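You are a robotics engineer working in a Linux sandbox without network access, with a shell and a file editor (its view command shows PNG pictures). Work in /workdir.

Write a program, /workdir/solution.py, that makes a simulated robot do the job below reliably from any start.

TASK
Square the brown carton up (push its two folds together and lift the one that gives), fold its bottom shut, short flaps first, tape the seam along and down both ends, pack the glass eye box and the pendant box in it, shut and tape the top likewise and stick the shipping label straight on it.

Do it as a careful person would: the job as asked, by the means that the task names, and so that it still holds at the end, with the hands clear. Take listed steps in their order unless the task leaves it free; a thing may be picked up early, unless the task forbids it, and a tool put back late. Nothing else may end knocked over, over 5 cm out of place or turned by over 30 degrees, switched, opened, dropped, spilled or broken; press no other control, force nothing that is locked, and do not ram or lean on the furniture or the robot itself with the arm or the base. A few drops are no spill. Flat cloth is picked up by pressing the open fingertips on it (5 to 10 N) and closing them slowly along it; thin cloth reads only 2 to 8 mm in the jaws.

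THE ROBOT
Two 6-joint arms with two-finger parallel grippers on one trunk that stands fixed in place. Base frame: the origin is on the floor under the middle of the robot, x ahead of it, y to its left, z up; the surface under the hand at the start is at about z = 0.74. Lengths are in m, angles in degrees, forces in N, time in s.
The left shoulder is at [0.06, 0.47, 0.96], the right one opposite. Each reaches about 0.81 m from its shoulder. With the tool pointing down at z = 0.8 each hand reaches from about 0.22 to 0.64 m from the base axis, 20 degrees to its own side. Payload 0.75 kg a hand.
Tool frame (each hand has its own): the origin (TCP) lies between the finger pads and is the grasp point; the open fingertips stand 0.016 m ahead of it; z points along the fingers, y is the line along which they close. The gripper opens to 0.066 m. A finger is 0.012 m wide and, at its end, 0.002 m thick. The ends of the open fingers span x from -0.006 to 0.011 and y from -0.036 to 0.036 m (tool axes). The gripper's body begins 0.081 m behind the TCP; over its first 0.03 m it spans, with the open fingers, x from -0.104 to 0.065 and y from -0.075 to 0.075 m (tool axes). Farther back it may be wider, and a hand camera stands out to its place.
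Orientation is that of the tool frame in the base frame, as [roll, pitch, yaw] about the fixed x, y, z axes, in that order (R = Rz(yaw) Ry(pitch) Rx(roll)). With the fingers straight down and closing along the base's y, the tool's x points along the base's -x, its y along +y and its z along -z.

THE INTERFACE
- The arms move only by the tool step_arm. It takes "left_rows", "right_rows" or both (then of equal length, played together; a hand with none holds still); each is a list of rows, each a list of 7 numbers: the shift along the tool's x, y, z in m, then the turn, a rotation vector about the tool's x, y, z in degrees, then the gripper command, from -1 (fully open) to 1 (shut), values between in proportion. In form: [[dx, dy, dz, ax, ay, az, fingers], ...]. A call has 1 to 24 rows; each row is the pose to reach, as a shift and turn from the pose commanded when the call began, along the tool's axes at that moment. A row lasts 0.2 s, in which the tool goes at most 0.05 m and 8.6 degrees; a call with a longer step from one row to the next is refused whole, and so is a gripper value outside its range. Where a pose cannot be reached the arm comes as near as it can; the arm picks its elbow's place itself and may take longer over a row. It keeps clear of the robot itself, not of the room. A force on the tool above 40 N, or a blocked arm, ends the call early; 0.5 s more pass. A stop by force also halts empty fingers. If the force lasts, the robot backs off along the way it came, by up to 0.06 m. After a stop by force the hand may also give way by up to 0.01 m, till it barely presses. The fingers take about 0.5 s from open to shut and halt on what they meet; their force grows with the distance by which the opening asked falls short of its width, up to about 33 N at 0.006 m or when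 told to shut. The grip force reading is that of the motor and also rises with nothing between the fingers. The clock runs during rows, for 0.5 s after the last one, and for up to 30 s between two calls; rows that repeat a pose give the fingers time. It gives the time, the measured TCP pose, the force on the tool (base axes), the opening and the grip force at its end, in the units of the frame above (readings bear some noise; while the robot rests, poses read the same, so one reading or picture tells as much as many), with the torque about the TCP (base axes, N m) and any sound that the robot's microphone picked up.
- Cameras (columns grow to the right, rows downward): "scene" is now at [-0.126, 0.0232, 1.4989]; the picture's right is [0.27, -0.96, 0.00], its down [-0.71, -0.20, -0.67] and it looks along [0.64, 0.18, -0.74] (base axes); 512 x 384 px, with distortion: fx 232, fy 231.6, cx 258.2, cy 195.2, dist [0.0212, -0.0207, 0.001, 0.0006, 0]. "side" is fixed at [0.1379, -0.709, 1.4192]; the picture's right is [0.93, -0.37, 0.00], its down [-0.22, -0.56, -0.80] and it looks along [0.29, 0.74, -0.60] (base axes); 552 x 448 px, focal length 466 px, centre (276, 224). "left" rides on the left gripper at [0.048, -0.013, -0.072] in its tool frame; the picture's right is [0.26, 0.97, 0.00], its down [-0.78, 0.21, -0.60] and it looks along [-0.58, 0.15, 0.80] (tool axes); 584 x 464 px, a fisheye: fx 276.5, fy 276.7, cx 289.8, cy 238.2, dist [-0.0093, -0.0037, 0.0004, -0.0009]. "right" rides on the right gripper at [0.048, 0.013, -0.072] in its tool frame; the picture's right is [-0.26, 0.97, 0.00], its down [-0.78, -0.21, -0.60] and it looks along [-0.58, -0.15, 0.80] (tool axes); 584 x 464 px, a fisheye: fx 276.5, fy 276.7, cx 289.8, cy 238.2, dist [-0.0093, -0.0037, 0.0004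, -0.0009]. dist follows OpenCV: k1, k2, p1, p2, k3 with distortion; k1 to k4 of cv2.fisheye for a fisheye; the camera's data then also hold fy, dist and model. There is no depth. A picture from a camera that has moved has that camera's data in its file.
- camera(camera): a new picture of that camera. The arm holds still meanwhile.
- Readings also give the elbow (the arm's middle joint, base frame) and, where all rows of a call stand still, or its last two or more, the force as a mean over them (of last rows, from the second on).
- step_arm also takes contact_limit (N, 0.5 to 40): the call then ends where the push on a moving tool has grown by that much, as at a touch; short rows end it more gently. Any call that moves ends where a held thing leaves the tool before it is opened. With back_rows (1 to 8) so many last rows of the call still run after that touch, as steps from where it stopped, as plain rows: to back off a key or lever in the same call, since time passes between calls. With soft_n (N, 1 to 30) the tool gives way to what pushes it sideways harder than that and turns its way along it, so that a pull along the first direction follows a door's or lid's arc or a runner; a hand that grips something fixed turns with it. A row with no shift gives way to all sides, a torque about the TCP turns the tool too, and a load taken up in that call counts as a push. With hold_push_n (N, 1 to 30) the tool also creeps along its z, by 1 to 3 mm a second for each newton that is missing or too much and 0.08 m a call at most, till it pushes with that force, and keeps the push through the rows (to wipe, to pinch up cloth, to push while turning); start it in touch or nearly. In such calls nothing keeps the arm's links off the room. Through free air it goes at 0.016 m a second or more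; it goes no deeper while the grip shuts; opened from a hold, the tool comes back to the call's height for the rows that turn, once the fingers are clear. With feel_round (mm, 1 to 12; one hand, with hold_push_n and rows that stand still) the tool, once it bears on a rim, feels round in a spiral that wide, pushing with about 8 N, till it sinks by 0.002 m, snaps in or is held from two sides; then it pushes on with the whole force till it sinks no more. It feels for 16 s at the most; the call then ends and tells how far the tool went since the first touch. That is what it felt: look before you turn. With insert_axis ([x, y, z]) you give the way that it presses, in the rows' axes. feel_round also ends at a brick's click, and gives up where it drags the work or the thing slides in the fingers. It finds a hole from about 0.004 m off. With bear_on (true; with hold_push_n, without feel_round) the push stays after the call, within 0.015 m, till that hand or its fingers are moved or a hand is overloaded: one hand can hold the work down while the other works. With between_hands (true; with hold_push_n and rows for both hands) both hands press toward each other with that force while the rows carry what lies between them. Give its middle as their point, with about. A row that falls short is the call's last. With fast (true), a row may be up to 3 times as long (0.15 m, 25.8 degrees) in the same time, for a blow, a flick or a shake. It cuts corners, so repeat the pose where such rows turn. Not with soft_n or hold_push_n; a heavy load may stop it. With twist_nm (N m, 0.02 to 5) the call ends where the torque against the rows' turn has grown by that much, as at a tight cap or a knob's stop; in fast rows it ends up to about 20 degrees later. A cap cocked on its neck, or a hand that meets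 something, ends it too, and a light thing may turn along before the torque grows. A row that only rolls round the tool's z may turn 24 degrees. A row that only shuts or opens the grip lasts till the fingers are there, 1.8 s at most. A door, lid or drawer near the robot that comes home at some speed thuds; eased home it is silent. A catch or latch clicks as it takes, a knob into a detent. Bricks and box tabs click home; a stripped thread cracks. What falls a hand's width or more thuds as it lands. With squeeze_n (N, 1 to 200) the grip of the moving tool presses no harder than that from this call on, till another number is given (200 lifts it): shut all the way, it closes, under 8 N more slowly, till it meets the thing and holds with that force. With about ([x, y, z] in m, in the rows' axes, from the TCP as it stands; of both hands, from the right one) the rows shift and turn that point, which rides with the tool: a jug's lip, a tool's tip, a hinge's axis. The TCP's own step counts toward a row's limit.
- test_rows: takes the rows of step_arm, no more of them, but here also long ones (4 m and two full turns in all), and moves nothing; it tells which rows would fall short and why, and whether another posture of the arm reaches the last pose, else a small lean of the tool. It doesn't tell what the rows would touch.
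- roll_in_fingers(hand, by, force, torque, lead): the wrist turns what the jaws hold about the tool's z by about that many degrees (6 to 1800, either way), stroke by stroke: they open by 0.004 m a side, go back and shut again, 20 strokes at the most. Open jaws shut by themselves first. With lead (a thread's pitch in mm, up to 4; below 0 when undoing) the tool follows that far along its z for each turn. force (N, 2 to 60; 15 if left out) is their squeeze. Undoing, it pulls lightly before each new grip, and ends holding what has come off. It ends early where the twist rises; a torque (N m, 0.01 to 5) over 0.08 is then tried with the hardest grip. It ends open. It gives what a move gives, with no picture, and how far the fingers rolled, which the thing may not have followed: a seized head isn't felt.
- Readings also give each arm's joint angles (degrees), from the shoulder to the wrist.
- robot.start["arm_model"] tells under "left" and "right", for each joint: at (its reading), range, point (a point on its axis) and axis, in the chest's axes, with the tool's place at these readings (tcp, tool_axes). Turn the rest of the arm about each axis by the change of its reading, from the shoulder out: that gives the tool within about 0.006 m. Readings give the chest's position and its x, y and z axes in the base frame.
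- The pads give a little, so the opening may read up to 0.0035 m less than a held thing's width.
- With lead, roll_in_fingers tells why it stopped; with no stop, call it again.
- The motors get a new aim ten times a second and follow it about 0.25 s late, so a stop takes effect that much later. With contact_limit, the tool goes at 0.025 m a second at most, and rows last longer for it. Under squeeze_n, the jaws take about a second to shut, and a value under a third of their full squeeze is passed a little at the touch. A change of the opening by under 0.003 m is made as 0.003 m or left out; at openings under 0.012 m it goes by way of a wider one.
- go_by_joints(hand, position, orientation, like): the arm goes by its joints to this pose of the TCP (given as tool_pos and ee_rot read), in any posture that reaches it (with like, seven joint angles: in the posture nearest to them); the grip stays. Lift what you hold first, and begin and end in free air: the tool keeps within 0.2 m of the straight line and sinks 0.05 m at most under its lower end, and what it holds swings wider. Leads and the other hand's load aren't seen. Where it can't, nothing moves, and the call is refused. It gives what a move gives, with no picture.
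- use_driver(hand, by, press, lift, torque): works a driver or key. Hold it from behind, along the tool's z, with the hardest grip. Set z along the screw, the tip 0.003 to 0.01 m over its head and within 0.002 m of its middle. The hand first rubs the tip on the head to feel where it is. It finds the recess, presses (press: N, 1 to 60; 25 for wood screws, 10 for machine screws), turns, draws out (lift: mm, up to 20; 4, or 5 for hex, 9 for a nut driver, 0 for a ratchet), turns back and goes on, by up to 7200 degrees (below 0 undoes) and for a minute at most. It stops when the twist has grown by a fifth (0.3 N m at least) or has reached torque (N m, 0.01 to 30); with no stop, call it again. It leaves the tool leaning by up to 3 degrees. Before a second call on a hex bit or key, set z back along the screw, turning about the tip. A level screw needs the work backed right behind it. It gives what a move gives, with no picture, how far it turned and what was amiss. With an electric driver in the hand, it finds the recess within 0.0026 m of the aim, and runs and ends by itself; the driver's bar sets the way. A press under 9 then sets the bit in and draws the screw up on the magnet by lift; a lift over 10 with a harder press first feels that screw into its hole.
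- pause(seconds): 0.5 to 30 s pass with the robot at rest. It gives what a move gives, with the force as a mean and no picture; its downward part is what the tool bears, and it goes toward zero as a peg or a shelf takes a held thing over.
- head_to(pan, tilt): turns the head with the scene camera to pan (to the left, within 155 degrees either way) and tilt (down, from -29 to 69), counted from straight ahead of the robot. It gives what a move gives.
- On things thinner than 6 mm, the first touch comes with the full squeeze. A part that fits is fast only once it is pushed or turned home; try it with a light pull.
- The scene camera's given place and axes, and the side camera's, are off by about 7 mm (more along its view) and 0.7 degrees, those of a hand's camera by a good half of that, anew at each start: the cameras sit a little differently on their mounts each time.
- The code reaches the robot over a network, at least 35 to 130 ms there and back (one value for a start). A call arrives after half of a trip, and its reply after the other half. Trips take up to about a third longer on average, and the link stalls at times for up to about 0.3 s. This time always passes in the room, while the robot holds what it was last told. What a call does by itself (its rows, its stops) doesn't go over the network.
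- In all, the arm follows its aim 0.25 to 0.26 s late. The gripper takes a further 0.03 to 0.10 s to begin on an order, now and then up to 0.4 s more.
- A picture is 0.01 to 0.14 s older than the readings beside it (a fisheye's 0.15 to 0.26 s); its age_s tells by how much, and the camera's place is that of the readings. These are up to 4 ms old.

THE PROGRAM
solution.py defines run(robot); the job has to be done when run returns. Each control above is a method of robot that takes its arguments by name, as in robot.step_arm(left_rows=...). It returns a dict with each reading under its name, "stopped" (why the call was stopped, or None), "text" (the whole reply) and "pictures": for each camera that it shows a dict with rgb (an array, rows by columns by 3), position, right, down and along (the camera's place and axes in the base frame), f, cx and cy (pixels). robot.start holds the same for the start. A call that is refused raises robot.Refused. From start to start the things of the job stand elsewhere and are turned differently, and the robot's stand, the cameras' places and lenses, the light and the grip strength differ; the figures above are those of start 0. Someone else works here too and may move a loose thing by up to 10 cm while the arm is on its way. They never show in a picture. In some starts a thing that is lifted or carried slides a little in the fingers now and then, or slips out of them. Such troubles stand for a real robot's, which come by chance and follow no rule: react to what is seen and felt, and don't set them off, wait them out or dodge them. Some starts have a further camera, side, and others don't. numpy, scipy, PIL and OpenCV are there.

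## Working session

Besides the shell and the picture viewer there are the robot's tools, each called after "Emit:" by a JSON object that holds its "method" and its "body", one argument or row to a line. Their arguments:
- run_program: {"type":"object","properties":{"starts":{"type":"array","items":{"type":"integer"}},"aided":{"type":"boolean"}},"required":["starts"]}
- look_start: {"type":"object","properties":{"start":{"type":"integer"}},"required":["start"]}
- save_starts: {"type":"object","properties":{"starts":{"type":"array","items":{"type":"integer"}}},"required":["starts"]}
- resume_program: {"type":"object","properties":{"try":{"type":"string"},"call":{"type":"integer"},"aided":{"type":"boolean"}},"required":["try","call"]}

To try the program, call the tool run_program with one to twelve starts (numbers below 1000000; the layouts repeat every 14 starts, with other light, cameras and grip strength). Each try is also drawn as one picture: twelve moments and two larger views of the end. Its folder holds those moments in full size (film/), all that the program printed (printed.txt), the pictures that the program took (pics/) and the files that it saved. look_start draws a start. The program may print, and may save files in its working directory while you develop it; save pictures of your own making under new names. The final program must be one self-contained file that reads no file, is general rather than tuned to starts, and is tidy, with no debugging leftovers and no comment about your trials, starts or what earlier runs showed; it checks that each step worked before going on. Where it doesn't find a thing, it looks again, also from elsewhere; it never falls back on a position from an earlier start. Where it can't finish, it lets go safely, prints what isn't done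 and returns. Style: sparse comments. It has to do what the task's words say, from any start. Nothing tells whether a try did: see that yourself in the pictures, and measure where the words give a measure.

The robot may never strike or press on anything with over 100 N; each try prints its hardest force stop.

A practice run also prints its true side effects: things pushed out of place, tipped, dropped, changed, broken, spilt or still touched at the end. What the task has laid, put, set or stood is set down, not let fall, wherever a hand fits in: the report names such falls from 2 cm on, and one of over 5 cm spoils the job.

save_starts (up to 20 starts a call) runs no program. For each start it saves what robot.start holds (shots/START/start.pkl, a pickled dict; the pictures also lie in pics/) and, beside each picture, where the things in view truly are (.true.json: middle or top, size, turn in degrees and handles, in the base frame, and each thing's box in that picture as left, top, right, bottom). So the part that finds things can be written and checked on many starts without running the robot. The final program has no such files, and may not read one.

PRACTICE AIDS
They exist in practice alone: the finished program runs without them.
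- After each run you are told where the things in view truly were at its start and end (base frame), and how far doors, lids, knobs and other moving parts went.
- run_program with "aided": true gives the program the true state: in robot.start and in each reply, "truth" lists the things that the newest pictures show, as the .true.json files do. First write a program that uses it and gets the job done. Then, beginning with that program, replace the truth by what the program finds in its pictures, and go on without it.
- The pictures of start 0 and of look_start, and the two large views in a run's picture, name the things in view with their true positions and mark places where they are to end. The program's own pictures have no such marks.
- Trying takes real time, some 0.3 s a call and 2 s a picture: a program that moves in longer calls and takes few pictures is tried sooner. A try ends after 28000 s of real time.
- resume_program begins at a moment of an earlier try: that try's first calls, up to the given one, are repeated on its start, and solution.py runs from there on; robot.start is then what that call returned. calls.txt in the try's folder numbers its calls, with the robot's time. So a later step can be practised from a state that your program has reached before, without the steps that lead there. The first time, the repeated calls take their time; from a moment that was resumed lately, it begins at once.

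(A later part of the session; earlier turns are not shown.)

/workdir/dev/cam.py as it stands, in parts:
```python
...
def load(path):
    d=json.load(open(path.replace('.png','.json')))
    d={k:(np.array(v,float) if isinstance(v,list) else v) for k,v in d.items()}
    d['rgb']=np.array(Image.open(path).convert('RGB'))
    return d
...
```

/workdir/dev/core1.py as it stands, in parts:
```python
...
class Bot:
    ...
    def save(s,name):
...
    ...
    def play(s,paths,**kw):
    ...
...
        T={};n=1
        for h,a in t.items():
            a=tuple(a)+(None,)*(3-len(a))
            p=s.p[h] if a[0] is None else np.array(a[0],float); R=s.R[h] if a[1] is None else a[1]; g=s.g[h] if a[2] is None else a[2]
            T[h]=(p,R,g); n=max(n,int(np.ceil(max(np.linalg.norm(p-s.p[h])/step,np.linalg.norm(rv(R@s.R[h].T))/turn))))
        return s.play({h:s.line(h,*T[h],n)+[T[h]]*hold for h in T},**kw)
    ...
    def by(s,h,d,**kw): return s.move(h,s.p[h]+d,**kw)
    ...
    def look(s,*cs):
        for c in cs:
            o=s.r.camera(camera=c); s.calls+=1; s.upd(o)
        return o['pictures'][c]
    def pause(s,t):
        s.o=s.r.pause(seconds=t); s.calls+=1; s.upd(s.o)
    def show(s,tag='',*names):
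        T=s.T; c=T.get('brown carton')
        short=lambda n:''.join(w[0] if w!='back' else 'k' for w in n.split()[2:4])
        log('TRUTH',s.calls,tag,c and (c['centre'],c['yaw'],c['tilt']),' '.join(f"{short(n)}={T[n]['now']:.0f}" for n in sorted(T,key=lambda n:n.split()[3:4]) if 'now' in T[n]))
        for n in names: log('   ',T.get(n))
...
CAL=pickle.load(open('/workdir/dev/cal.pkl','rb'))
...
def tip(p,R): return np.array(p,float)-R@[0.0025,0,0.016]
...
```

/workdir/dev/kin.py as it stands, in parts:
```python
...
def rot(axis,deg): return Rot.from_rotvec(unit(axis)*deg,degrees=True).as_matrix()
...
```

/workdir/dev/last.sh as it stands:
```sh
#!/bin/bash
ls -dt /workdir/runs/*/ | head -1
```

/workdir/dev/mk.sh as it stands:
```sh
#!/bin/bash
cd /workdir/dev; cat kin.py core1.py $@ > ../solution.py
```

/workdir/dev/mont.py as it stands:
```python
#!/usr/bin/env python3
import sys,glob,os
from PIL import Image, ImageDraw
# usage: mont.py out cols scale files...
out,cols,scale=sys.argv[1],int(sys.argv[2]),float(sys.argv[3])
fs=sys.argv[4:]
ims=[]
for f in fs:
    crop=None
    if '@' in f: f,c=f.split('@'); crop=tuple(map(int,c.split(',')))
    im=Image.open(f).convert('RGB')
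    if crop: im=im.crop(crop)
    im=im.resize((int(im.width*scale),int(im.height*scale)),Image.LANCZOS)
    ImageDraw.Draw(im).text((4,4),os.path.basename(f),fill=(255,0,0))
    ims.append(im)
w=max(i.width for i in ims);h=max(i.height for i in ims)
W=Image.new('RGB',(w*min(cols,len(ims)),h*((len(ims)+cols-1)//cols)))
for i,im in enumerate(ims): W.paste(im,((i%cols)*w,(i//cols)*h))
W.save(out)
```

```bash
cd /workdir; cd $(dev/last.sh); pwd; cat log.txt; /workdir/dev/mont.py /workdir/tmp/m.png 3 0.7 $(ls pics/*side.png | grep -v 000_ | tail -6)
```

```text
/workdir/runs/009_start1
TRUTH 30  ([0.398, 0.001, 0.742], -90.0, 0) lb=-0 fb=0 kb=0 rb=-0 lt=0 ft=0 kt=0 rt=-0 lw=85 kw=95 rw=85
31 35 r [ 0.393 -0.123  0.934] e [11 -8 11] [ 1 -1 -2] F [ 2 -2  8] w 39.5
32 37 l [0.387 0.177 0.788] e [ 1  5 -3] [0 1 1] F [ 4 -2 -3] w 0.0
TRUTH 33  ([0.398, 0.0, 0.742], -90.0, 0) lb=-0 fb=0 kb=0 rb=-0 lt=0 ft=0 kt=0 rt=-0 lw=85 kw=95 rw=85
34 38 l [0.387 0.227 0.888] e [ 2  5 -3] [0 1 1] F [ 4 -1 -3] w 0.0
35 40 r [ 0.398 -0.086  0.935] e [ 7 -4 10] [ 1  0 -1] F [-2 -4  7] w 39.9
TRUTH 36 88 ([0.398, 0.0, 0.742], -90.0, 0) lb=-0 fb=0 kb=0 rb=-0 lt=0 ft=0 kt=0 rt=-0 lw=97 kw=83 rw=97
37 41 r [ 0.398 -0.056  0.928] e [ 6 -2 11] [ 1 -1 -1] F [-2 -2  6] w 39.9
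TRUTH 38 98 ([0.398, 0.0, 0.742], -90.0, 0) lb=-0 fb=0 kb=0 rb=-0 lt=0 ft=0 kt=0 rt=-0 lw=107 kw=73 rw=107
39 43 r [ 0.398 -0.028  0.916] e [ 1 -3  2] [0 0 0] F [-3 -4  1] w 39.9
TRUTH 40 108 ([0.395, -0.002, 0.742], -90.0, 0) lb=-0 fb=0 kb=0 rb=-0 lt=0 ft=0 kt=0 rt=-0 lw=120 kw=60 rw=120
41 45 r [ 0.398 -0.001  0.899] e [ 2 -5  0] [0 0 0] F [-3 -5 -1] w 40.3
TRUTH 42 118 ([0.394, 0.0, 0.742], -88.0, 0) lb=-0 fb=0 kb=0 rb=-0 lt=1 ft=0 kt=0 rt=-0 lw=129 kw=51 rw=129
SAVED over call 42
43 47 r [ 0.398 -0.021  0.939] e [ 2 -4 -6] [0 0 0] F [4 4 1] w 39.9
TRUTH 44 rel ([0.394, 0.001, 0.742], -88.0, 0) lb=-0 fb=0 kb=0 rb=-0 lt=1 ft=0 kt=0 rt=-0 lw=116 kw=64 rw=116
45 50 r [ 0.398 -0.121  0.979] e [ 2 -4 -4] [0 0 0] F [4 3 0] w 39.9
TRUTH 46 rel ([0.394, 0.001, 0.742], -88.0, 0) lb=-0 fb=0 kb=0 rb=-0 lt=1 ft=0 kt=0 rt=-0 lw=54 kw=126 rw=54
TRUTH 48 rel ([0.394, 0.001, 0.742], -88.0, 0) lb=-0 fb=0 kb=0 rb=-0 lt=1 ft=0 kt=0 rt=-0 lw=54 kw=126 rw=54
```

View /workdir/tmp/m.png

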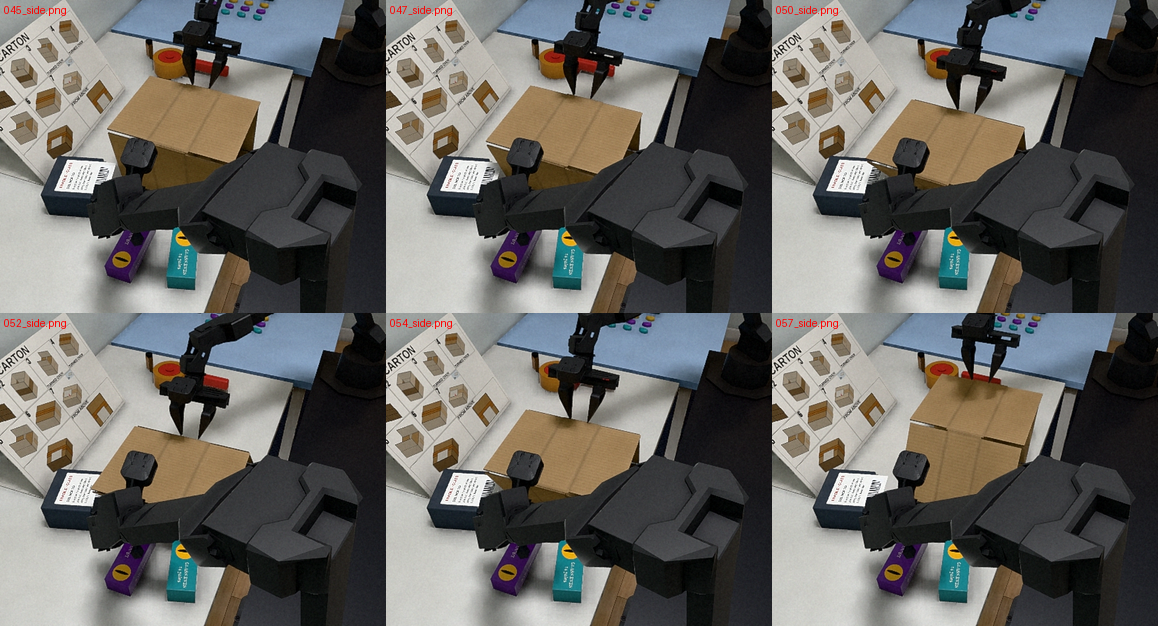

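```bash
cd /workdir; cat > dev/e2.py <<'EOF'
def run(robot):
    b=Bot(robot,CAL[1],'/workdir/runs/008_start1/up.pkl'); b.show()
    b.by('right',[0,0,0.008])
    b.go(step=0.01,left=(b.p['left']+[0,-0.11,0.004],),right=(b.p['right']+[0,-0.11,0],)); b.look('scene'); b.show()
    c=b.T['brown carton']; a=c['yaw']+90; Q=rot(Z,a); o=np.array([*c['centre'][:2],0.74])
    P=lambda x,y,z:o+Q@[x,y,z]
    RR=b.R['right']
    b.by('left',[0,0.07,0.03]); b.by('left',[0,0.18,0.15])
    def arc(t0,t1,r=0.177):
        path=[(tip(P(0,-0.105-r*np.cos(np.radians(t))-0.004*np.sin(np.radians(t)),r*np.sin(np.radians(t))+0.004),RR),RR,-0.2) for t in np.linspace(t0,t1,int(abs(t1-t0)/3)+2)]
        b.play({'right':path}); b.look('scene'); b.show(t1)
    arc(88,130); arc(130,150)
    b.save('over150')
    arc(150,165)
    b.save('over165')
    arc(165,100,0.19)
    b.by('right',Q@[0,-0.04,0.06],step=0.01); b.look('side'); b.show('rel')
    b.pause(10); b.look('scene'); b.show('rel')
    b.save('free')
EOF
dev/mk.sh e2.py
```

```text
(no output)
```

Emit:
{"method": "resume_program", "body": {
  "try": "008_start1",
  "call": 30,
  "aided": true
}}

```text
start 1: the program crashed; ended at 50 s after 12 calls; force stops 1, the hardest at 40 N; side effects: carton right is still touched; picture: runs/010_start1/film.png
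truly, at the start (base frame, m): brown carton middle [0.39, -0.009, 0.742], turned -88.0 degrees; glass eye box middle [0.313, 0.257, 0.765], turned 107.0 degrees; brown carton inside top [0.352, -0.01, 0.836], turned -88.0 degrees; pendant box middle [0.423, 0.271, 0.76], turned -88.0 degrees; shipping label middle [0.579, 0.175, 0.815], turned -74.0 degrees; brown carton left bottom flap middle [0.303, 0.001, 0.749], turned to 0.0 degrees (shut 90.0, open 0.0); brown carton front bottom flap middle [0.299, -0.012, 0.742], turned to 0.0 degrees (shut 90.0, open 0.0); brown carton left wall middle [0.389, 0.004, 0.749], turned to 2.0 degrees (shut 90.0, open 0.0); brown carton back bottom flap middle [0.306, -0.197, 0.752], turned to 0.0 degrees (shut 90.0, open 0.0); brown carton back wall middle [0.396, -0.193, 0.752], turned to 178.0 degrees (shut 90.0, open 0.0); brown carton left top flap middle [0.475, 0.007, 0.749], turned to 0.0 degrees (shut 90.0, open 0.0); brown carton front top flap middle [0.48, -0.005, 0.742], turned to 0.0 degrees (shut 90.0, open 0.0); brown carton back top flap middle [0.486, -0.19, 0.752], turned to 0.0 degrees (shut 90.0, open 0.0); label feeder middle [0.604, 0.182, 0.777], turned -74.0 degrees
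truly, at the end (base frame, m): brown carton middle [0.408, -0.042, 0.742], turned -87.0 degrees; glass eye box middle [0.313, 0.257, 0.765], turned 107.0 degrees; brown carton inside top [0.37, -0.044, 0.836], turned -87.0 degrees; pendant box middle [0.423, 0.271, 0.76], turned -88.0 degrees; shipping label middle [0.579, 0.175, 0.815], turned -74.0 degrees; brown carton right wall middle [0.41, -0.083, 0.81], turned to 134.9 degrees (shut 90.0, open 0.0); brown carton right top flap middle [0.496, -0.078, 0.81], turned to 0.0 degrees (shut 90.0, open 0.0); brown carton right bottom flap middle [0.324, -0.088, 0.81], turned to 0.0 degrees (shut 90.0, open 0.0); brown carton back wall middle [0.4, 0.088, 0.876], turned to 45.1 degrees (shut 90.0, open 0.0); brown carton front top flap middle [0.497, -0.037, 0.742], turned to 0.1 degrees (shut 90.0, open 0.0); brown carton front bottom flap middle [0.318, -0.047, 0.742], turned to 0.3 degrees (shut 90.0, open 0.0); brown carton back top flap middle [0.49, 0.093, 0.877], turned to -1.1 degrees (shut 90.0, open 0.0); brown carton back bottom flap middle [0.31, 0.083, 0.876], turned to 0.0 degrees (shut 90.0, open 0.0); brown carton left wall middle [0.398, 0.129, 0.808], turned to 134.9 degrees (shut 90.0, open 0.0); brown carton left bottom flap middle [0.312, 0.124, 0.808], turned to -0.0 degrees (shut 90.0, open 0.0); brown carton left top flap middle [0.484, 0.133, 0.809], turned to 2.2 degrees (shut 90.0, open 0.0)
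truly, parts that move: brown carton left bottom flap turns from 90 (shut) to 0 (open) degrees: 0 at the start, 0 to 0 on the way, -0 at the end; brown carton front bottom flap turns from 90 (shut) to 0 (open) degrees: 0 at the start, 0 to 0.3 on the way, 0.3 at the end; brown carton left wall turns from 90 (shut) to 0 (open) degrees: 2 at the start, 2 to 135 on the way, 134.9 at the end; brown carton back bottom flap turns from 90 (shut) to 0 (open) degrees: 0 at the start, 0 to 0 on the way, 0 at the end; brown carton back wall turns from 90 (shut) to 0 (open) degrees: 178 at the start, 45 to 178 on the way, 45.1 at the end; brown carton left top flap turns from 90 (shut) to 0 (open) degrees: 0 at the start, 0 to 2.2 on the way, 2.2 at the end; brown carton front top flap turns from 90 (shut) to 0 (open) degrees: 0 at the start, 0 to 0.1 on the way, 0.1 at the end; brown carton back top flap turns from 90 (shut) to 0 (open) degrees: 0 at the start, -1.1 to 0 on the way, -1.1 at the end
Traceback (most recent call last):
  File "solution.py", line 153, in run
    arc(165,100,0.19)
    ~~~^^^^^^^^^^^^^^
  File "solution.py", line 148, in arc
    b.play({'right':path}); b.look('scene'); b.show(t1)
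    ~~~~~~^^^^^^^^^^^^^^^^
  File "solution.py", line 79, in play
    s.o=o=s.r.step_arm(**rows,**kw); s.calls+=1; s.upd(o); why=o['stopped']
          ~~~~~~~~~~~~^^^^^^^^^^^^^
Refused: row 1 steps farther than a row can; nothing moved
```

```bash
cd /workdir; cd $(dev/last.sh); pwd; cat log.txt; /workdir/dev/mont.py /workdir/tmp/m.png 3 0.7 $(ls pics/*.png | grep -v 000_ | tail -6)
```

```text
/workdir/runs/010_start1
TRUTH 30  ([0.398, 0.001, 0.742], -90.0, 0) lb=-0 fb=0 kb=0 rb=-0 lt=0 ft=0 kt=0 rt=-0 lw=85 kw=95 rw=85
31 35 r [ 0.393 -0.123  0.938] e [10 -9  7] [ 1  0 -2] F [ 1 -2  5] w 39.5
32 38 l [ 0.387 -0.003  0.762] e [13 17 -2] [0 1 2] F [-3  9  4] w 0.0
32 38 r [ 0.393 -0.233  0.938] e [ 3 -6  6] [ 1  0 -1] F [4 0 6] w 39.9
TRUTH 33  ([0.391, -0.106, 0.742], -90.0, 0) lb=-0 fb=0 kb=0 rb=-0 lt=0 ft=0 kt=0 rt=-0 lw=84 kw=96 rw=84
34 40 l [0.387 0.067 0.792] e [ 3  6 -4] [0 1 1] F [ 4 -3 -2] w 0.0
35 42 l [0.387 0.247 0.942] e [ 1  5 -5] [0 1 0] F [ 3 -1 -2] w 0.0
36 46 r [ 0.391 -0.103  0.895] e [ 2 -5  1] [0 0 0] F [-4 -3  1] w 39.9
TRUTH 37 130 ([0.389, -0.109, 0.742], -90.0, 0) lb=-0 fb=0 kb=0 rb=-0 lt=0 ft=0 kt=0 rt=-0 lw=131 kw=49 rw=131
38 48 r [ 0.391 -0.063  0.848] e [17 -4 31] [ 3 -2 -2] F [ -5 -11  25] w 40.3
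TRUTH 39 150 ([0.403, -0.068, 0.742], -89.0, 0) lb=-0 fb=0 kb=0 rb=-0 lt=-0 ft=0 kt=0 rt=-0 lw=135 kw=45 rw=135
SAVED over150 call 39
40 50 r [ 0.412 -0.052  0.87 ] e [0 0 0] [0 0 0] F [ 3  2 -1] w 39.9 stopped in row 6 (right hand): the force on the tool passed its limit at 40 N (the readings are from after the stop); the commanded pose is now the measured one
TRUTH 41 165 ([0.408, -0.042, 0.742], -87.0, 0) lb=-0 fb=0 kb=0 rb=0 lt=2 ft=0 kt=-1 rt=0 lw=135 kw=45 rw=135
SAVED over165 call 41
```

View /workdir/tmp/m.png

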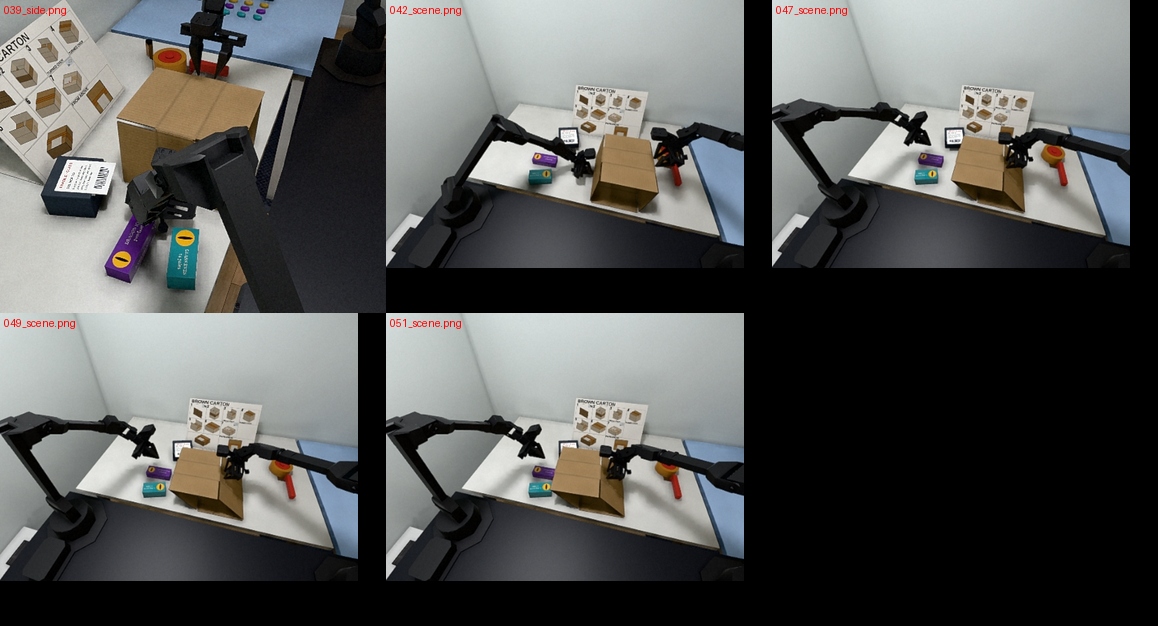

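```bash
cd /workdir; ls; ls dev runs; cat dev/kin.py; cat dev/core1.py
```

```text
dev
pics
runs
shots
solution.py
start0
tmp
dev:
cal.pkl
cam.py
core0.py
core1.py
e0.py
e1.py
e2.py
e3.py
fit0.py
kin.py
last.sh
mk.sh
mont.py

runs:
002_start0
003_start0
003_start1
003_start3
004_start0
005_start0
006_start1
007_start1
008_start1
009_start1
010_start1
import numpy as np, time, pickle, cv2
from scipy.spatial.transform import Rotation as Rot
np.set_printoptions(precision=4,suppress=True,linewidth=160)
X,Y,Z=np.eye(3)
SIDE={'left':1.0,'right':-1.0}
def unit(v):
    v=np.asarray(v,float); return v/np.linalg.norm(v)
def rpy(a): return Rot.from_euler('xyz', a, degrees=True).as_matrix()
def rot(axis,deg): return Rot.from_rotvec(unit(axis)*deg,degrees=True).as_matrix()
def rv(R): return Rot.from_matrix(R).as_rotvec(degrees=True)
def frame(z, y):
    z=unit(z); y=np.array(y,float); y=unit(y-z*(y@z))
    return np.c_[np.cross(y,z),y,z]
DOWN=frame(-Z,Y)
LIM=np.array([[-175,175],[-104,70],[2,178],[-175,175],[-105,126],[-175,175.]])
def shoulder(h): return np.array([0.06,0.47*SIDE[h],0.96])
def fk(h,q):
    s=-SIDE[h]
    R1=rot(Z,s*q[0]); R2=R1@rot(Y,q[1]); e=shoulder(h)+R2@[0.05955,0,0.3]
    R3=R2@rot(Y,q[2]); w=e+R3@[0,0,0.3]
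    R=R3@rot(Z,s*q[3])@rot(Y,q[4])@rot(Z,s*q[5])
    return w+0.1997*R[:,2],R,e,w
def ik(h,p,R,near=None):
    s=-SIDE[h]; w=np.asarray(p)-0.1997*R[:,2]-shoulder(h)
    a=np.hypot(0.05955,0.3); off=np.arctan2(0.05955,0.3); d=np.linalg.norm(w)
    c=(d*d-a*a-0.09)/(2*a*0.3)
    if abs(c)>1: return None
    b=np.arccos(c); r=np.hypot(w[0],w[1])
    q2=np.arctan2(r,w[2])-np.arctan2(0.3*np.sin(b),a+0.3*np.cos(b))-off; q4=b+off
    az=np.arctan2(w[1],w[0])
    M=(rot(Z,np.degrees(az))@rot(Y,np.degrees(q2+q4))).T@R
    t=np.arccos(np.clip(M[2,2],-1,1)); u=np.arctan2(M[1,2],M[0,2]); v=np.arctan2(M[2,1],-M[2,0])
    wrap=lambda x:(x+180)%360-180
    out=[]
    for f in (0,1):
        q=np.degrees([s*az,q2,q4,s*(u+f*np.pi),t*(1-2*f),s*(v+f*np.pi)]); q[[3,5]]=wrap(q[[3,5]])
        if near is not None: q[[3,5]]=near[[3,5]]+wrap(q[[3,5]]-near[[3,5]])
        out.append(q)
    if near is None: return out[0] if abs(out[0][3])<120 else out[1]
    return min(out,key=lambda q:np.abs(q-near).sum())
def margin(q): return -99 if q is None else min((q-LIM[:,0]).min(),(LIM[:,1]-q).min())
LOG=open('log.txt','w')
def log(*a): print(*a,file=LOG,flush=True)
class Bot:
    def __init__(s, robot, cal, state=None):
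        s.r=robot; s.o=robot.start; s.cal=cal; s.calls=0; s.T={}
        s.raw={h:(np.array(s.o[h+'_tool_pos']),rpy(s.o[h+'_ee_rot'])) for h in SIDE}
        s.p={h:s.pos(h) for h in SIDE}; s.R={h:s.ori(h) for h in SIDE}
        s.g={h:-1 for h in SIDE}; s.fr={h:np.zeros(6) for h in SIDE}
        if state: s.raw,s.p,s.R,s.g,s.calls,s.T,s.fr=pickle.load(open(state,'rb'))
        s.upd(s.o)
    def upd(s,o):
        for t in o.get('truth',[]): s.T[t['name']]=t
    def save(s,name):
        pickle.dump((s.raw,s.p,s.R,s.g,s.calls,s.T,s.fr),open(name+'.pkl','wb')); log('SAVED',name,'call',s.calls)
    def err(s,h,q):
        c=s.cal[h]; p0,R0,_,_=fk(h,q); p1,R1,_,_=fk(h,q+c[:6]); return p1-p0+c[12:]/1000,R1@R0.T
    def pos(s,h): return np.array(s.o[h+'_tool_pos'])+s.err(h,s.q(h))[0]
    def ori(s,h): return s.err(h,s.q(h))[1]@rpy(s.o[h+'_ee_rot'])
    def F(s,h): return np.array(s.o[h+'_ft_force'])
    def q(s,h): return np.delete(s.o[h+'_joint angles'],2)
    def play(s,paths,**kw):
        n=max(len(v) for v in paths.values())
        paths={h:list(v)+[v[-1]]*(n-len(v)) for h,v in paths.items()}
        raw={}
        for h,v in paths.items():
            c=s.cal[h]; raw[h]=[]; fr=s.fr[h]
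            q=ik(h,s.p[h]-c[12:]/1000,s.R[h],s.q(h)+c[:6])
            if q is None: q=s.q(h)+c[:6]
            for p,R,g in v:
                q2=ik(h,p-c[12:]/1000,R,q)
                if q2 is None or margin(q2-c[:6])<0: raise RuntimeError(f'limit {h} {p} {q2}')
                fr=np.clip(fr+(q2-q)/0.15,-1,1); q=q2
                _,_,e,w=fk(h,q); tau=(7.9*np.hypot(*(e-shoulder(h))[:2])*1.17+11*np.hypot(*(w-shoulder(h))[:2]))
                ff=fr*[0.08,0.075*tau,0.35,0.1,0.15,0.15]-[0,SAG[h]*tau,0,0,0,0]
                raw[h].append((*fk(h,q-c[:6]+ff)[:2],g,fr))
        for i in range(0,n,24):
            rows={h+'_rows':[[*(s.raw[h][1].T@(p-s.raw[h][0])),*rv(s.raw[h][1].T@R),g] for p,R,g,_ in v[i:i+24]] for h,v in raw.items()}
            s.o=o=s.r.step_arm(**rows,**kw); s.calls+=1; s.upd(o); why=o['stopped']
            for h,v in paths.items():
                old=s.raw[h]; s.p[h],s.R[h],s.g[h]=v[i:i+24][-1]; s.raw[h]=raw[h][i:i+24][-1][:2]; s.fr[h]=raw[h][i:i+24][-1][3]
                if why or (np.linalg.norm(s.p[h]-s.pos(h))>0.08):
                    s.p[h],s.R[h]=s.pos(h),s.ori(h); s.raw[h]=m=(np.array(o[h+'_tool_pos']),rpy(o[h+'_ee_rot'])); s.fr[h]=np.zeros(6)
                    if why and "row's line" in why:
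                        k=i+int(why.split('row ')[1].split()[0].strip(':,'))-1
                        a=raw[h][k-1] if k>i else old; z=raw[h][k]; d=z[0]-a[0]
                        t=(m[0]-a[0])@d/(d@d+1e-12); s.raw[h]=(a[0]+t*d,z[1]); s.R[h]=v[k][1]; s.fr[h]=z[3]
            extra=[l for l in o['text'].split('\n') if l.split(':')[0].split('_')[0] not in('left','right','clock','chest position','chest axes','head pan, tilt') and 'joints allow' not in l and 'stops so far' not in l]
            extra=[l.replace("the force on the tool changed by as much as was asked; the commanded pose now lies on the row's line, as far along as the tool got",'TOUCH') for l in extra]
            for h in paths: log(s.calls,f"{o['clock']:.0f}",h[0],s.p[h].round(3),'e',((s.pos(h)-s.p[h])*1000).round().astype(int),rv(s.ori(h)@s.R[h].T).round().astype(int),'F',s.F(h).round().astype(int),'w',round(o[h+'_width']*1000,1),*extra)
            if why: return why
    def line(s,h,p,R,g,n):
        p0,R0=s.p[h],s.R[h]; w=rv(R@R0.T)
        return [(p0+(p-p0)*i/n,Rot.from_rotvec(w*i/n,degrees=True).as_matrix()@R0,g) for i in range(1,n+1)]
    def go(s,step=0.032,turn=6,hold=0,kw={},**t):
        T={};n=1
        for h,a in t.items():
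            a=tuple(a)+(None,)*(3-len(a))
            p=s.p[h] if a[0] is None else np.array(a[0],float); R=s.R[h] if a[1] is None else a[1]; g=s.g[h] if a[2] is None else a[2]
            T[h]=(p,R,g); n=max(n,int(np.ceil(max(np.linalg.norm(p-s.p[h])/step,np.linalg.norm(rv(R@s.R[h].T))/turn))))
        return s.play({h:s.line(h,*T[h],n)+[T[h]]*hold for h in T},**kw)
    def move(s,h,p=None,R=None,g=None,step=0.032,turn=6,hold=0,**kw):
        return s.go(step,turn,hold,kw,**{h:(p,R,g)})
    def by(s,h,d,**kw): return s.move(h,s.p[h]+d,**kw)
    def reach(s,h,p,R=None,g=None,tol=0.002,**kw):
        p=np.array(p,float); s.move(h,p,R,g,**kw)
        for _ in range(4):
            e=p-s.pos(h)
            if np.linalg.norm(e)<tol: break
            s.by(h,e*0.8)
    def look(s,*cs):
        for c in cs:
            o=s.r.camera(camera=c); s.calls+=1; s.upd(o)
        return o['pictures'][c]
    def pause(s,t):
        s.o=s.r.pause(seconds=t); s.calls+=1; s.upd(s.o)
    def show(s,tag='',*names):
        T=s.T; c=T.get('brown carton')
        short=lambda n:''.join(w[0] if w!='back' else 'k' for w in n.split()[2:4])
        log('TRUTH',s.calls,tag,c and (c['centre'],c['yaw'],c['tilt']),' '.join(f"{short(n)}={T[n]['now']:.0f}" for n in sorted(T,key=lambda n:n.split()[3:4]) if 'now' in T[n]))
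        for n in names: log('   ',T.get(n))
SAG={'left':0.11,'right':0.03}
CAL=pickle.load(open('/workdir/dev/cal.pkl','rb'))
def tool(az,tilt,roll=0): return rot(Z,az)@rot(Y,-tilt)@DOWN@rot(Z,roll)
def calpic(b,h,c):
    dp,dR=b.err(h,b.q(h)); p=np.array(b.o[h+'_tool_pos']); R=rpy(b.o[h+'_ee_rot']); m=b.cal[h]
    c=dict(c); Q=dR@R@Rot.from_rotvec(m[6:9],degrees=True).as_matrix()@R.T
    c['position']=p+dp+dR@(c['position']-p+R@m[9:12]/1000)
    for k in('right','down','along'): c[k]=Q@c[k]
    return c
def camto(h,cam,target,up):
    z=unit(np.array(target)-cam); A=frame(z,-np.array(up,float))
    s=SIDE[h]; M=np.array([[0.26*s,0.97,0],[-0.78,0.21*s,-0.6],[-0.58,0.15*s,0.8]]).T
    u,_,v=np.linalg.svd(M); R=A@(u@v).T
    return cam-R@[0.048,-0.013*s,-0.072],R
def tip(p,R): return np.array(p,float)-R@[0.0025,0,0.016]
def tipof(b,h): return b.pos(h)+b.ori(h)@[0.0025,0,0.016]
```

View /workdir/start0/pics/000_scene.png

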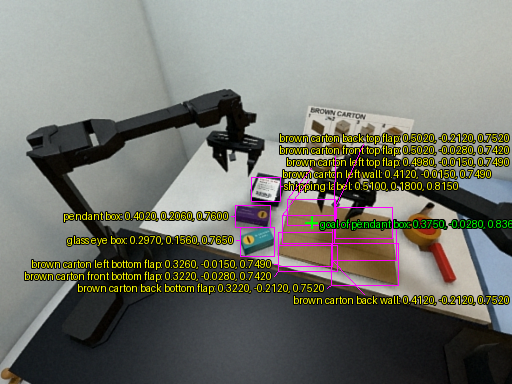

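```bash
cd /workdir; cat dev/e3.py; cat dev/mk.sh dev/mont.py; cat runs/010_start1/log.txt | tail -20; python3 -c "
import json
for t in json.load(open('shots/1/pics/000_scene.true.json')): print(t)
" 2>/dev/null || ls shots/1 shots/1/pics
```

```text
def run(robot):
    b=Bot(robot,CAL[0]); data=[]
    b.go(left=([0.3,0.25,1.05],DOWN),right=([0.42,-0.12,0.95],DOWN,-1))
    RL=tool(-70,60); al=RL@[-0.58,0.15,0.8]; log(al)
    tgt=np.array([0.42,-0.12,1.03]); cam=tgt-unit(al)*0.30-[0,0,-0.04]
    b.move('left',cam-RL@[0.048,-0.013,-0.072],RL,1)
    b.move('left',None,None,-1,hold=2)
    for g in (-1,1):
      for roll in (-170,-135,-100,-70,-45,-20,10,45,80,110)[::-g] if g<0 else (110,70,25,-20,-65):
        b.move('right',None,tool(0,0,roll),g,hold=2)
        c=b.look('left'); data.append((g,calpic(b,'left',c),b.pos('right'),b.ori('right')))
    pickle.dump(data,open('hull.pkl','wb'))
#!/bin/bash
cd /workdir/dev; cat kin.py core1.py $@ > ../solution.py
#!/usr/bin/env python3
import sys,glob,os
from PIL import Image, ImageDraw
# usage: mont.py out cols scale files...
out,cols,scale=sys.argv[1],int(sys.argv[2]),float(sys.argv[3])
fs=sys.argv[4:]
ims=[]
for f in fs:
    crop=None
    if '@' in f: f,c=f.split('@'); crop=tuple(map(int,c.split(',')))
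    im=Image.open(f).convert('RGB')
    if crop: im=im.crop(crop)
    im=im.resize((int(im.width*scale),int(im.height*scale)),Image.LANCZOS)
    ImageDraw.Draw(im).text((4,4),os.path.basename(f),fill=(255,0,0))
    ims.append(im)
w=max(i.width for i in ims);h=max(i.height for i in ims)
W=Image.new('RGB',(w*min(cols,len(ims)),h*((len(ims)+cols-1)//cols)))
for i,im in enumerate(ims): W.paste(im,((i%cols)*w,(i//cols)*h))
W.save(out)
TRUTH 30  ([0.398, 0.001, 0.742], -90.0, 0) lb=-0 fb=0 kb=0 rb=-0 lt=0 ft=0 kt=0 rt=-0 lw=85 kw=95 rw=85
31 35 r [ 0.393 -0.123  0.938] e [10 -9  7] [ 1  0 -2] F [ 1 -2  5] w 39.5
32 38 l [ 0.387 -0.003  0.762] e [13 17 -2] [0 1 2] F [-3  9  4] w 0.0
32 38 r [ 0.393 -0.233  0.938] e [ 3 -6  6] [ 1  0 -1] F [4 0 6] w 39.9
TRUTH 33  ([0.391, -0.106, 0.742], -90.0, 0) lb=-0 fb=0 kb=0 rb=-0 lt=0 ft=0 kt=0 rt=-0 lw=84 kw=96 rw=84
34 40 l [0.387 0.067 0.792] e [ 3  6 -4] [0 1 1] F [ 4 -3 -2] w 0.0
35 42 l [0.387 0.247 0.942] e [ 1  5 -5] [0 1 0] F [ 3 -1 -2] w 0.0
36 46 r [ 0.391 -0.103  0.895] e [ 2 -5  1] [0 0 0] F [-4 -3  1] w 39.9
TRUTH 37 130 ([0.389, -0.109, 0.742], -90.0, 0) lb=-0 fb=0 kb=0 rb=-0 lt=0 ft=0 kt=0 rt=-0 lw=131 kw=49 rw=131
38 48 r [ 0.391 -0.063  0.848] e [17 -4 31] [ 3 -2 -2] F [ -5 -11  25] w 40.3
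TRUTH 39 150 ([0.403, -0.068, 0.742], -89.0, 0) lb=-0 fb=0 kb=0 rb=-0 lt=-0 ft=0 kt=0 rt=-0 lw=135 kw=45 rw=135
SAVED over150 call 39
40 50 r [ 0.412 -0.052  0.87 ] e [0 0 0] [0 0 0] F [ 3  2 -1] w 39.9 stopped in row 6 (right hand): the force on the tool passed its limit at 40 N (the readings are from after the stop); the commanded pose is now the measured one
TRUTH 41 165 ([0.408, -0.042, 0.742], -87.0, 0) lb=-0 fb=0 kb=0 rb=0 lt=2 ft=0 kt=-1 rt=0 lw=135 kw=45 rw=135
SAVED over165 call 41
time_s
things
```

```bash
cd /workdir; python3 -c "
import json
for t in json.load(open('shots/1/pics/000_scene.true.json'))['things']: print(t)
"; cat solution.py | sed -n '/^def run/,$p'; ls runs/00[789]_start1; tail -8 runs/009_start1/log.txt; ls runs/010_start1/pics
```

```text
{'name': 'brown carton', 'centre': [0.39, -0.009, 0.742], 'size': [0.21, 0.086, 0.004], 'yaw': -88.0, 'tilt': 0, 'foot_top_z': [0.74, 0.743]}
{'name': 'glass eye box', 'centre': [0.313, 0.257, 0.765], 'size': [0.11, 0.055, 0.05], 'yaw': 107.0, 'tilt': 0, 'foot_top_z': [0.74, 0.79], 'box': [203, 242, 238, 265]}
{'name': 'brown carton inside', 'top': [0.352, -0.01, 0.836], 'size': [0.198, 0.173], 'yaw': -88.0}
{'name': 'pendant box', 'centre': [0.423, 0.271, 0.76], 'size': [0.13, 0.052, 0.04], 'yaw': -88.0, 'tilt': 0, 'foot_top_z': [0.74, 0.78], 'box': [208, 218, 246, 241]}
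{'name': 'shipping label', 'centre': [0.579, 0.175, 0.815], 'size': [0.092, 0.114, 0.0], 'yaw': -74.0, 'tilt': 0, 'foot_top_z': [0.814, 0.816], 'box': [250, 186, 274, 206]}
{'name': 'brown carton left bottom flap', 'centre': [0.303, 0.001, 0.749], 'handles': [[0.265, -0.03, 0.75]], 'moves': 'turns', 'axis': [0.03, -1.0, 0.03], 'pivot': [0.35, 0.003, 0.749], 'now': 0.0, 'shut_open': [90.0, 0.0], 'box': [264, 258, 321, 293]}
{'name': 'brown carton front bottom flap', 'centre': [0.299, -0.012, 0.742], 'handles': [[0.26, 0.021, 0.742]], 'moves': 'turns', 'axis': [-0.03, 1.0, 0.0], 'pivot': [0.346, -0.01, 0.742], 'now': 0.0, 'shut_open': [90.0, 0.0], 'box': [264, 269, 328, 298]}
{'name': 'brown carton left wall', 'centre': [0.389, 0.004, 0.749], 'moves': 'turns', 'axis': [-1.0, -0.03, 0.0], 'pivot': [0.392, -0.088, 0.75], 'now': 2.0, 'shut_open': [90.0, 0.0], 'box': [268, 240, 322, 267]}
{'name': 'brown carton back bottom flap', 'centre': [0.306, -0.197, 0.752], 'handles': [[0.269, -0.232, 0.752]], 'moves': 'turns', 'axis': [0.03, -1.0, 0.0], 'pivot': [0.353, -0.195, 0.752], 'now': 0.0, 'shut_open': [90.0, 0.0], 'box': [322, 268, 392, 308]}
{'name': 'brown carton back wall', 'centre': [0.396, -0.193, 0.752], 'moves': 'turns', 'axis': [-1.0, -0.03, 0.0], 'pivot': [0.4, -0.298, 0.75], 'now': 178.0, 'shut_open': [90.0, 0.0], 'box': [322, 246, 389, 280]}
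{'name': 'brown carton left top flap', 'centre': [0.475, 0.007, 0.749], 'handles': [[0.514, 0.008, 0.749]], 'moves': 'turns', 'axis': [-0.03, 1.0, -0.03], 'pivot': [0.428, 0.005, 0.749], 'now': 0.0, 'shut_open': [90.0, 0.0], 'box': [273, 221, 322, 247]}
{'name': 'brown carton front top flap', 'centre': [0.48, -0.005, 0.742], 'handles': [[0.518, -0.004, 0.742]], 'moves': 'turns', 'axis': [0.03, -1.0, 0.0], 'pivot': [0.433, -0.007, 0.742], 'now': 0.0, 'shut_open': [90.0, 0.0], 'box': [322, 228, 324, 246]}
{'name': 'brown carton back top flap', 'centre': [0.486, -0.19, 0.752], 'handles': [[0.524, -0.189, 0.752]], 'moves': 'turns', 'axis': [-0.03, 1.0, 0.0], 'pivot': [0.439, -0.192, 0.752], 'now': 0.0, 'shut_open': [90.0, 0.0], 'box': [324, 227, 383, 256]}
{'name': 'label feeder', 'centre': [0.604, 0.182, 0.777], 'size': [0.12, 0.118, 0.075], 'yaw': -74.0, 'tilt': 0, 'foot_top_z': [0.74, 0.815], 'box': [247, 182, 276, 212]}
def run(robot):
    b=Bot(robot,CAL[1],'/workdir/runs/008_start1/up.pkl'); b.show()
    b.by('right',[0,0,0.008])
    b.go(step=0.01,left=(b.p['left']+[0,-0.11,0.004],),right=(b.p['right']+[0,-0.11,0],)); b.look('scene'); b.show()
    c=b.T['brown carton']; a=c['yaw']+90; Q=rot(Z,a); o=np.array([*c['centre'][:2],0.74])
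    P=lambda x,y,z:o+Q@[x,y,z]
    RR=b.R['right']
    b.by('left',[0,0.07,0.03]); b.by('left',[0,0.18,0.15])
    def arc(t0,t1,r=0.177):
        path=[(tip(P(0,-0.105-r*np.cos(np.radians(t))-0.004*np.sin(np.radians(t)),r*np.sin(np.radians(t))+0.004),RR),RR,-0.2) for t in np.linspace(t0,t1,int(abs(t1-t0)/3)+2)]
        b.play({'right':path}); b.look('scene'); b.show(t1)
    arc(88,130); arc(130,150)
    b.save('over150')
    arc(150,165)
    b.save('over165')
    arc(165,100,0.19)
    b.by('right',Q@[0,-0.04,0.06],step=0.01); b.look('side'); b.show('rel')
    b.pause(10); b.look('scene'); b.show('rel')
    b.save('free')
runs/007_start1:
calls.txt
down.pkl
film
film.png
log.txt
pics
printed.txt
solution.py
touch.pkl
up.pkl

runs/008_start1:
calls.txt
film
film.png
log.txt
pics
printed.txt
solution.py
up.pkl

runs/009_start1:
calls.txt
film
film.png
log.txt
over.pkl
pics
printed.txt
solution.py
41 45 r [ 0.398 -0.001  0.899] e [ 2 -5  0] [0 0 0] F [-3 -5 -1] w 40.3
TRUTH 42 118 ([0.394, 0.0, 0.742], -88.0, 0) lb=-0 fb=0 kb=0 rb=-0 lt=1 ft=0 kt=0 rt=-0 lw=129 kw=51 rw=129
SAVED over call 42
43 47 r [ 0.398 -0.021  0.939] e [ 2 -4 -6] [0 0 0] F [4 4 1] w 39.9
TRUTH 44 rel ([0.394, 0.001, 0.742], -88.0, 0) lb=-0 fb=0 kb=0 rb=-0 lt=1 ft=0 kt=0 rt=-0 lw=116 kw=64 rw=116
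45 50 r [ 0.398 -0.121  0.979] e [ 2 -4 -4] [0 0 0] F [4 3 0] w 39.9
TRUTH 46 rel ([0.394, 0.001, 0.742], -88.0, 0) lb=-0 fb=0 kb=0 rb=-0 lt=1 ft=0 kt=0 rt=-0 lw=54 kw=126 rw=54
TRUTH 48 rel ([0.394, 0.001, 0.742], -88.0, 0) lb=-0 fb=0 kb=0 rb=-0 lt=1 ft=0 kt=0 rt=-0 lw=54 kw=126 rw=54
039_side.json
039_side.png
042_scene.json
042_scene.png
047_scene.json
047_scene.png
049_scene.json
049_scene.png
051_scene.json
051_scene.png
```

```bash
cd /workdir; cat > dev/e4.py <<'E'
def run(robot):
    b=Bot(robot,CAL[1],'/workdir/runs/009_start1/over.pkl'); b.show()
    for i in range(3): b.pause(30)
    b.look('scene'); b.show('held')
    b.by('right',[0,-0.02,0.04],step=0.005); b.look('scene'); b.show('rel')
    b.by('right',[0,-0.10,0.04],step=0.005); b.look('scene'); b.show('rel')
    b.by('right',[0,-0.05,0.04],step=0.005); b.look('scene'); b.show('rel')
    b.pause(30); b.look('side'); b.show('rel')
    b.save('free')
E
dev/mk.sh e4.py
```

```text
(no output)
```

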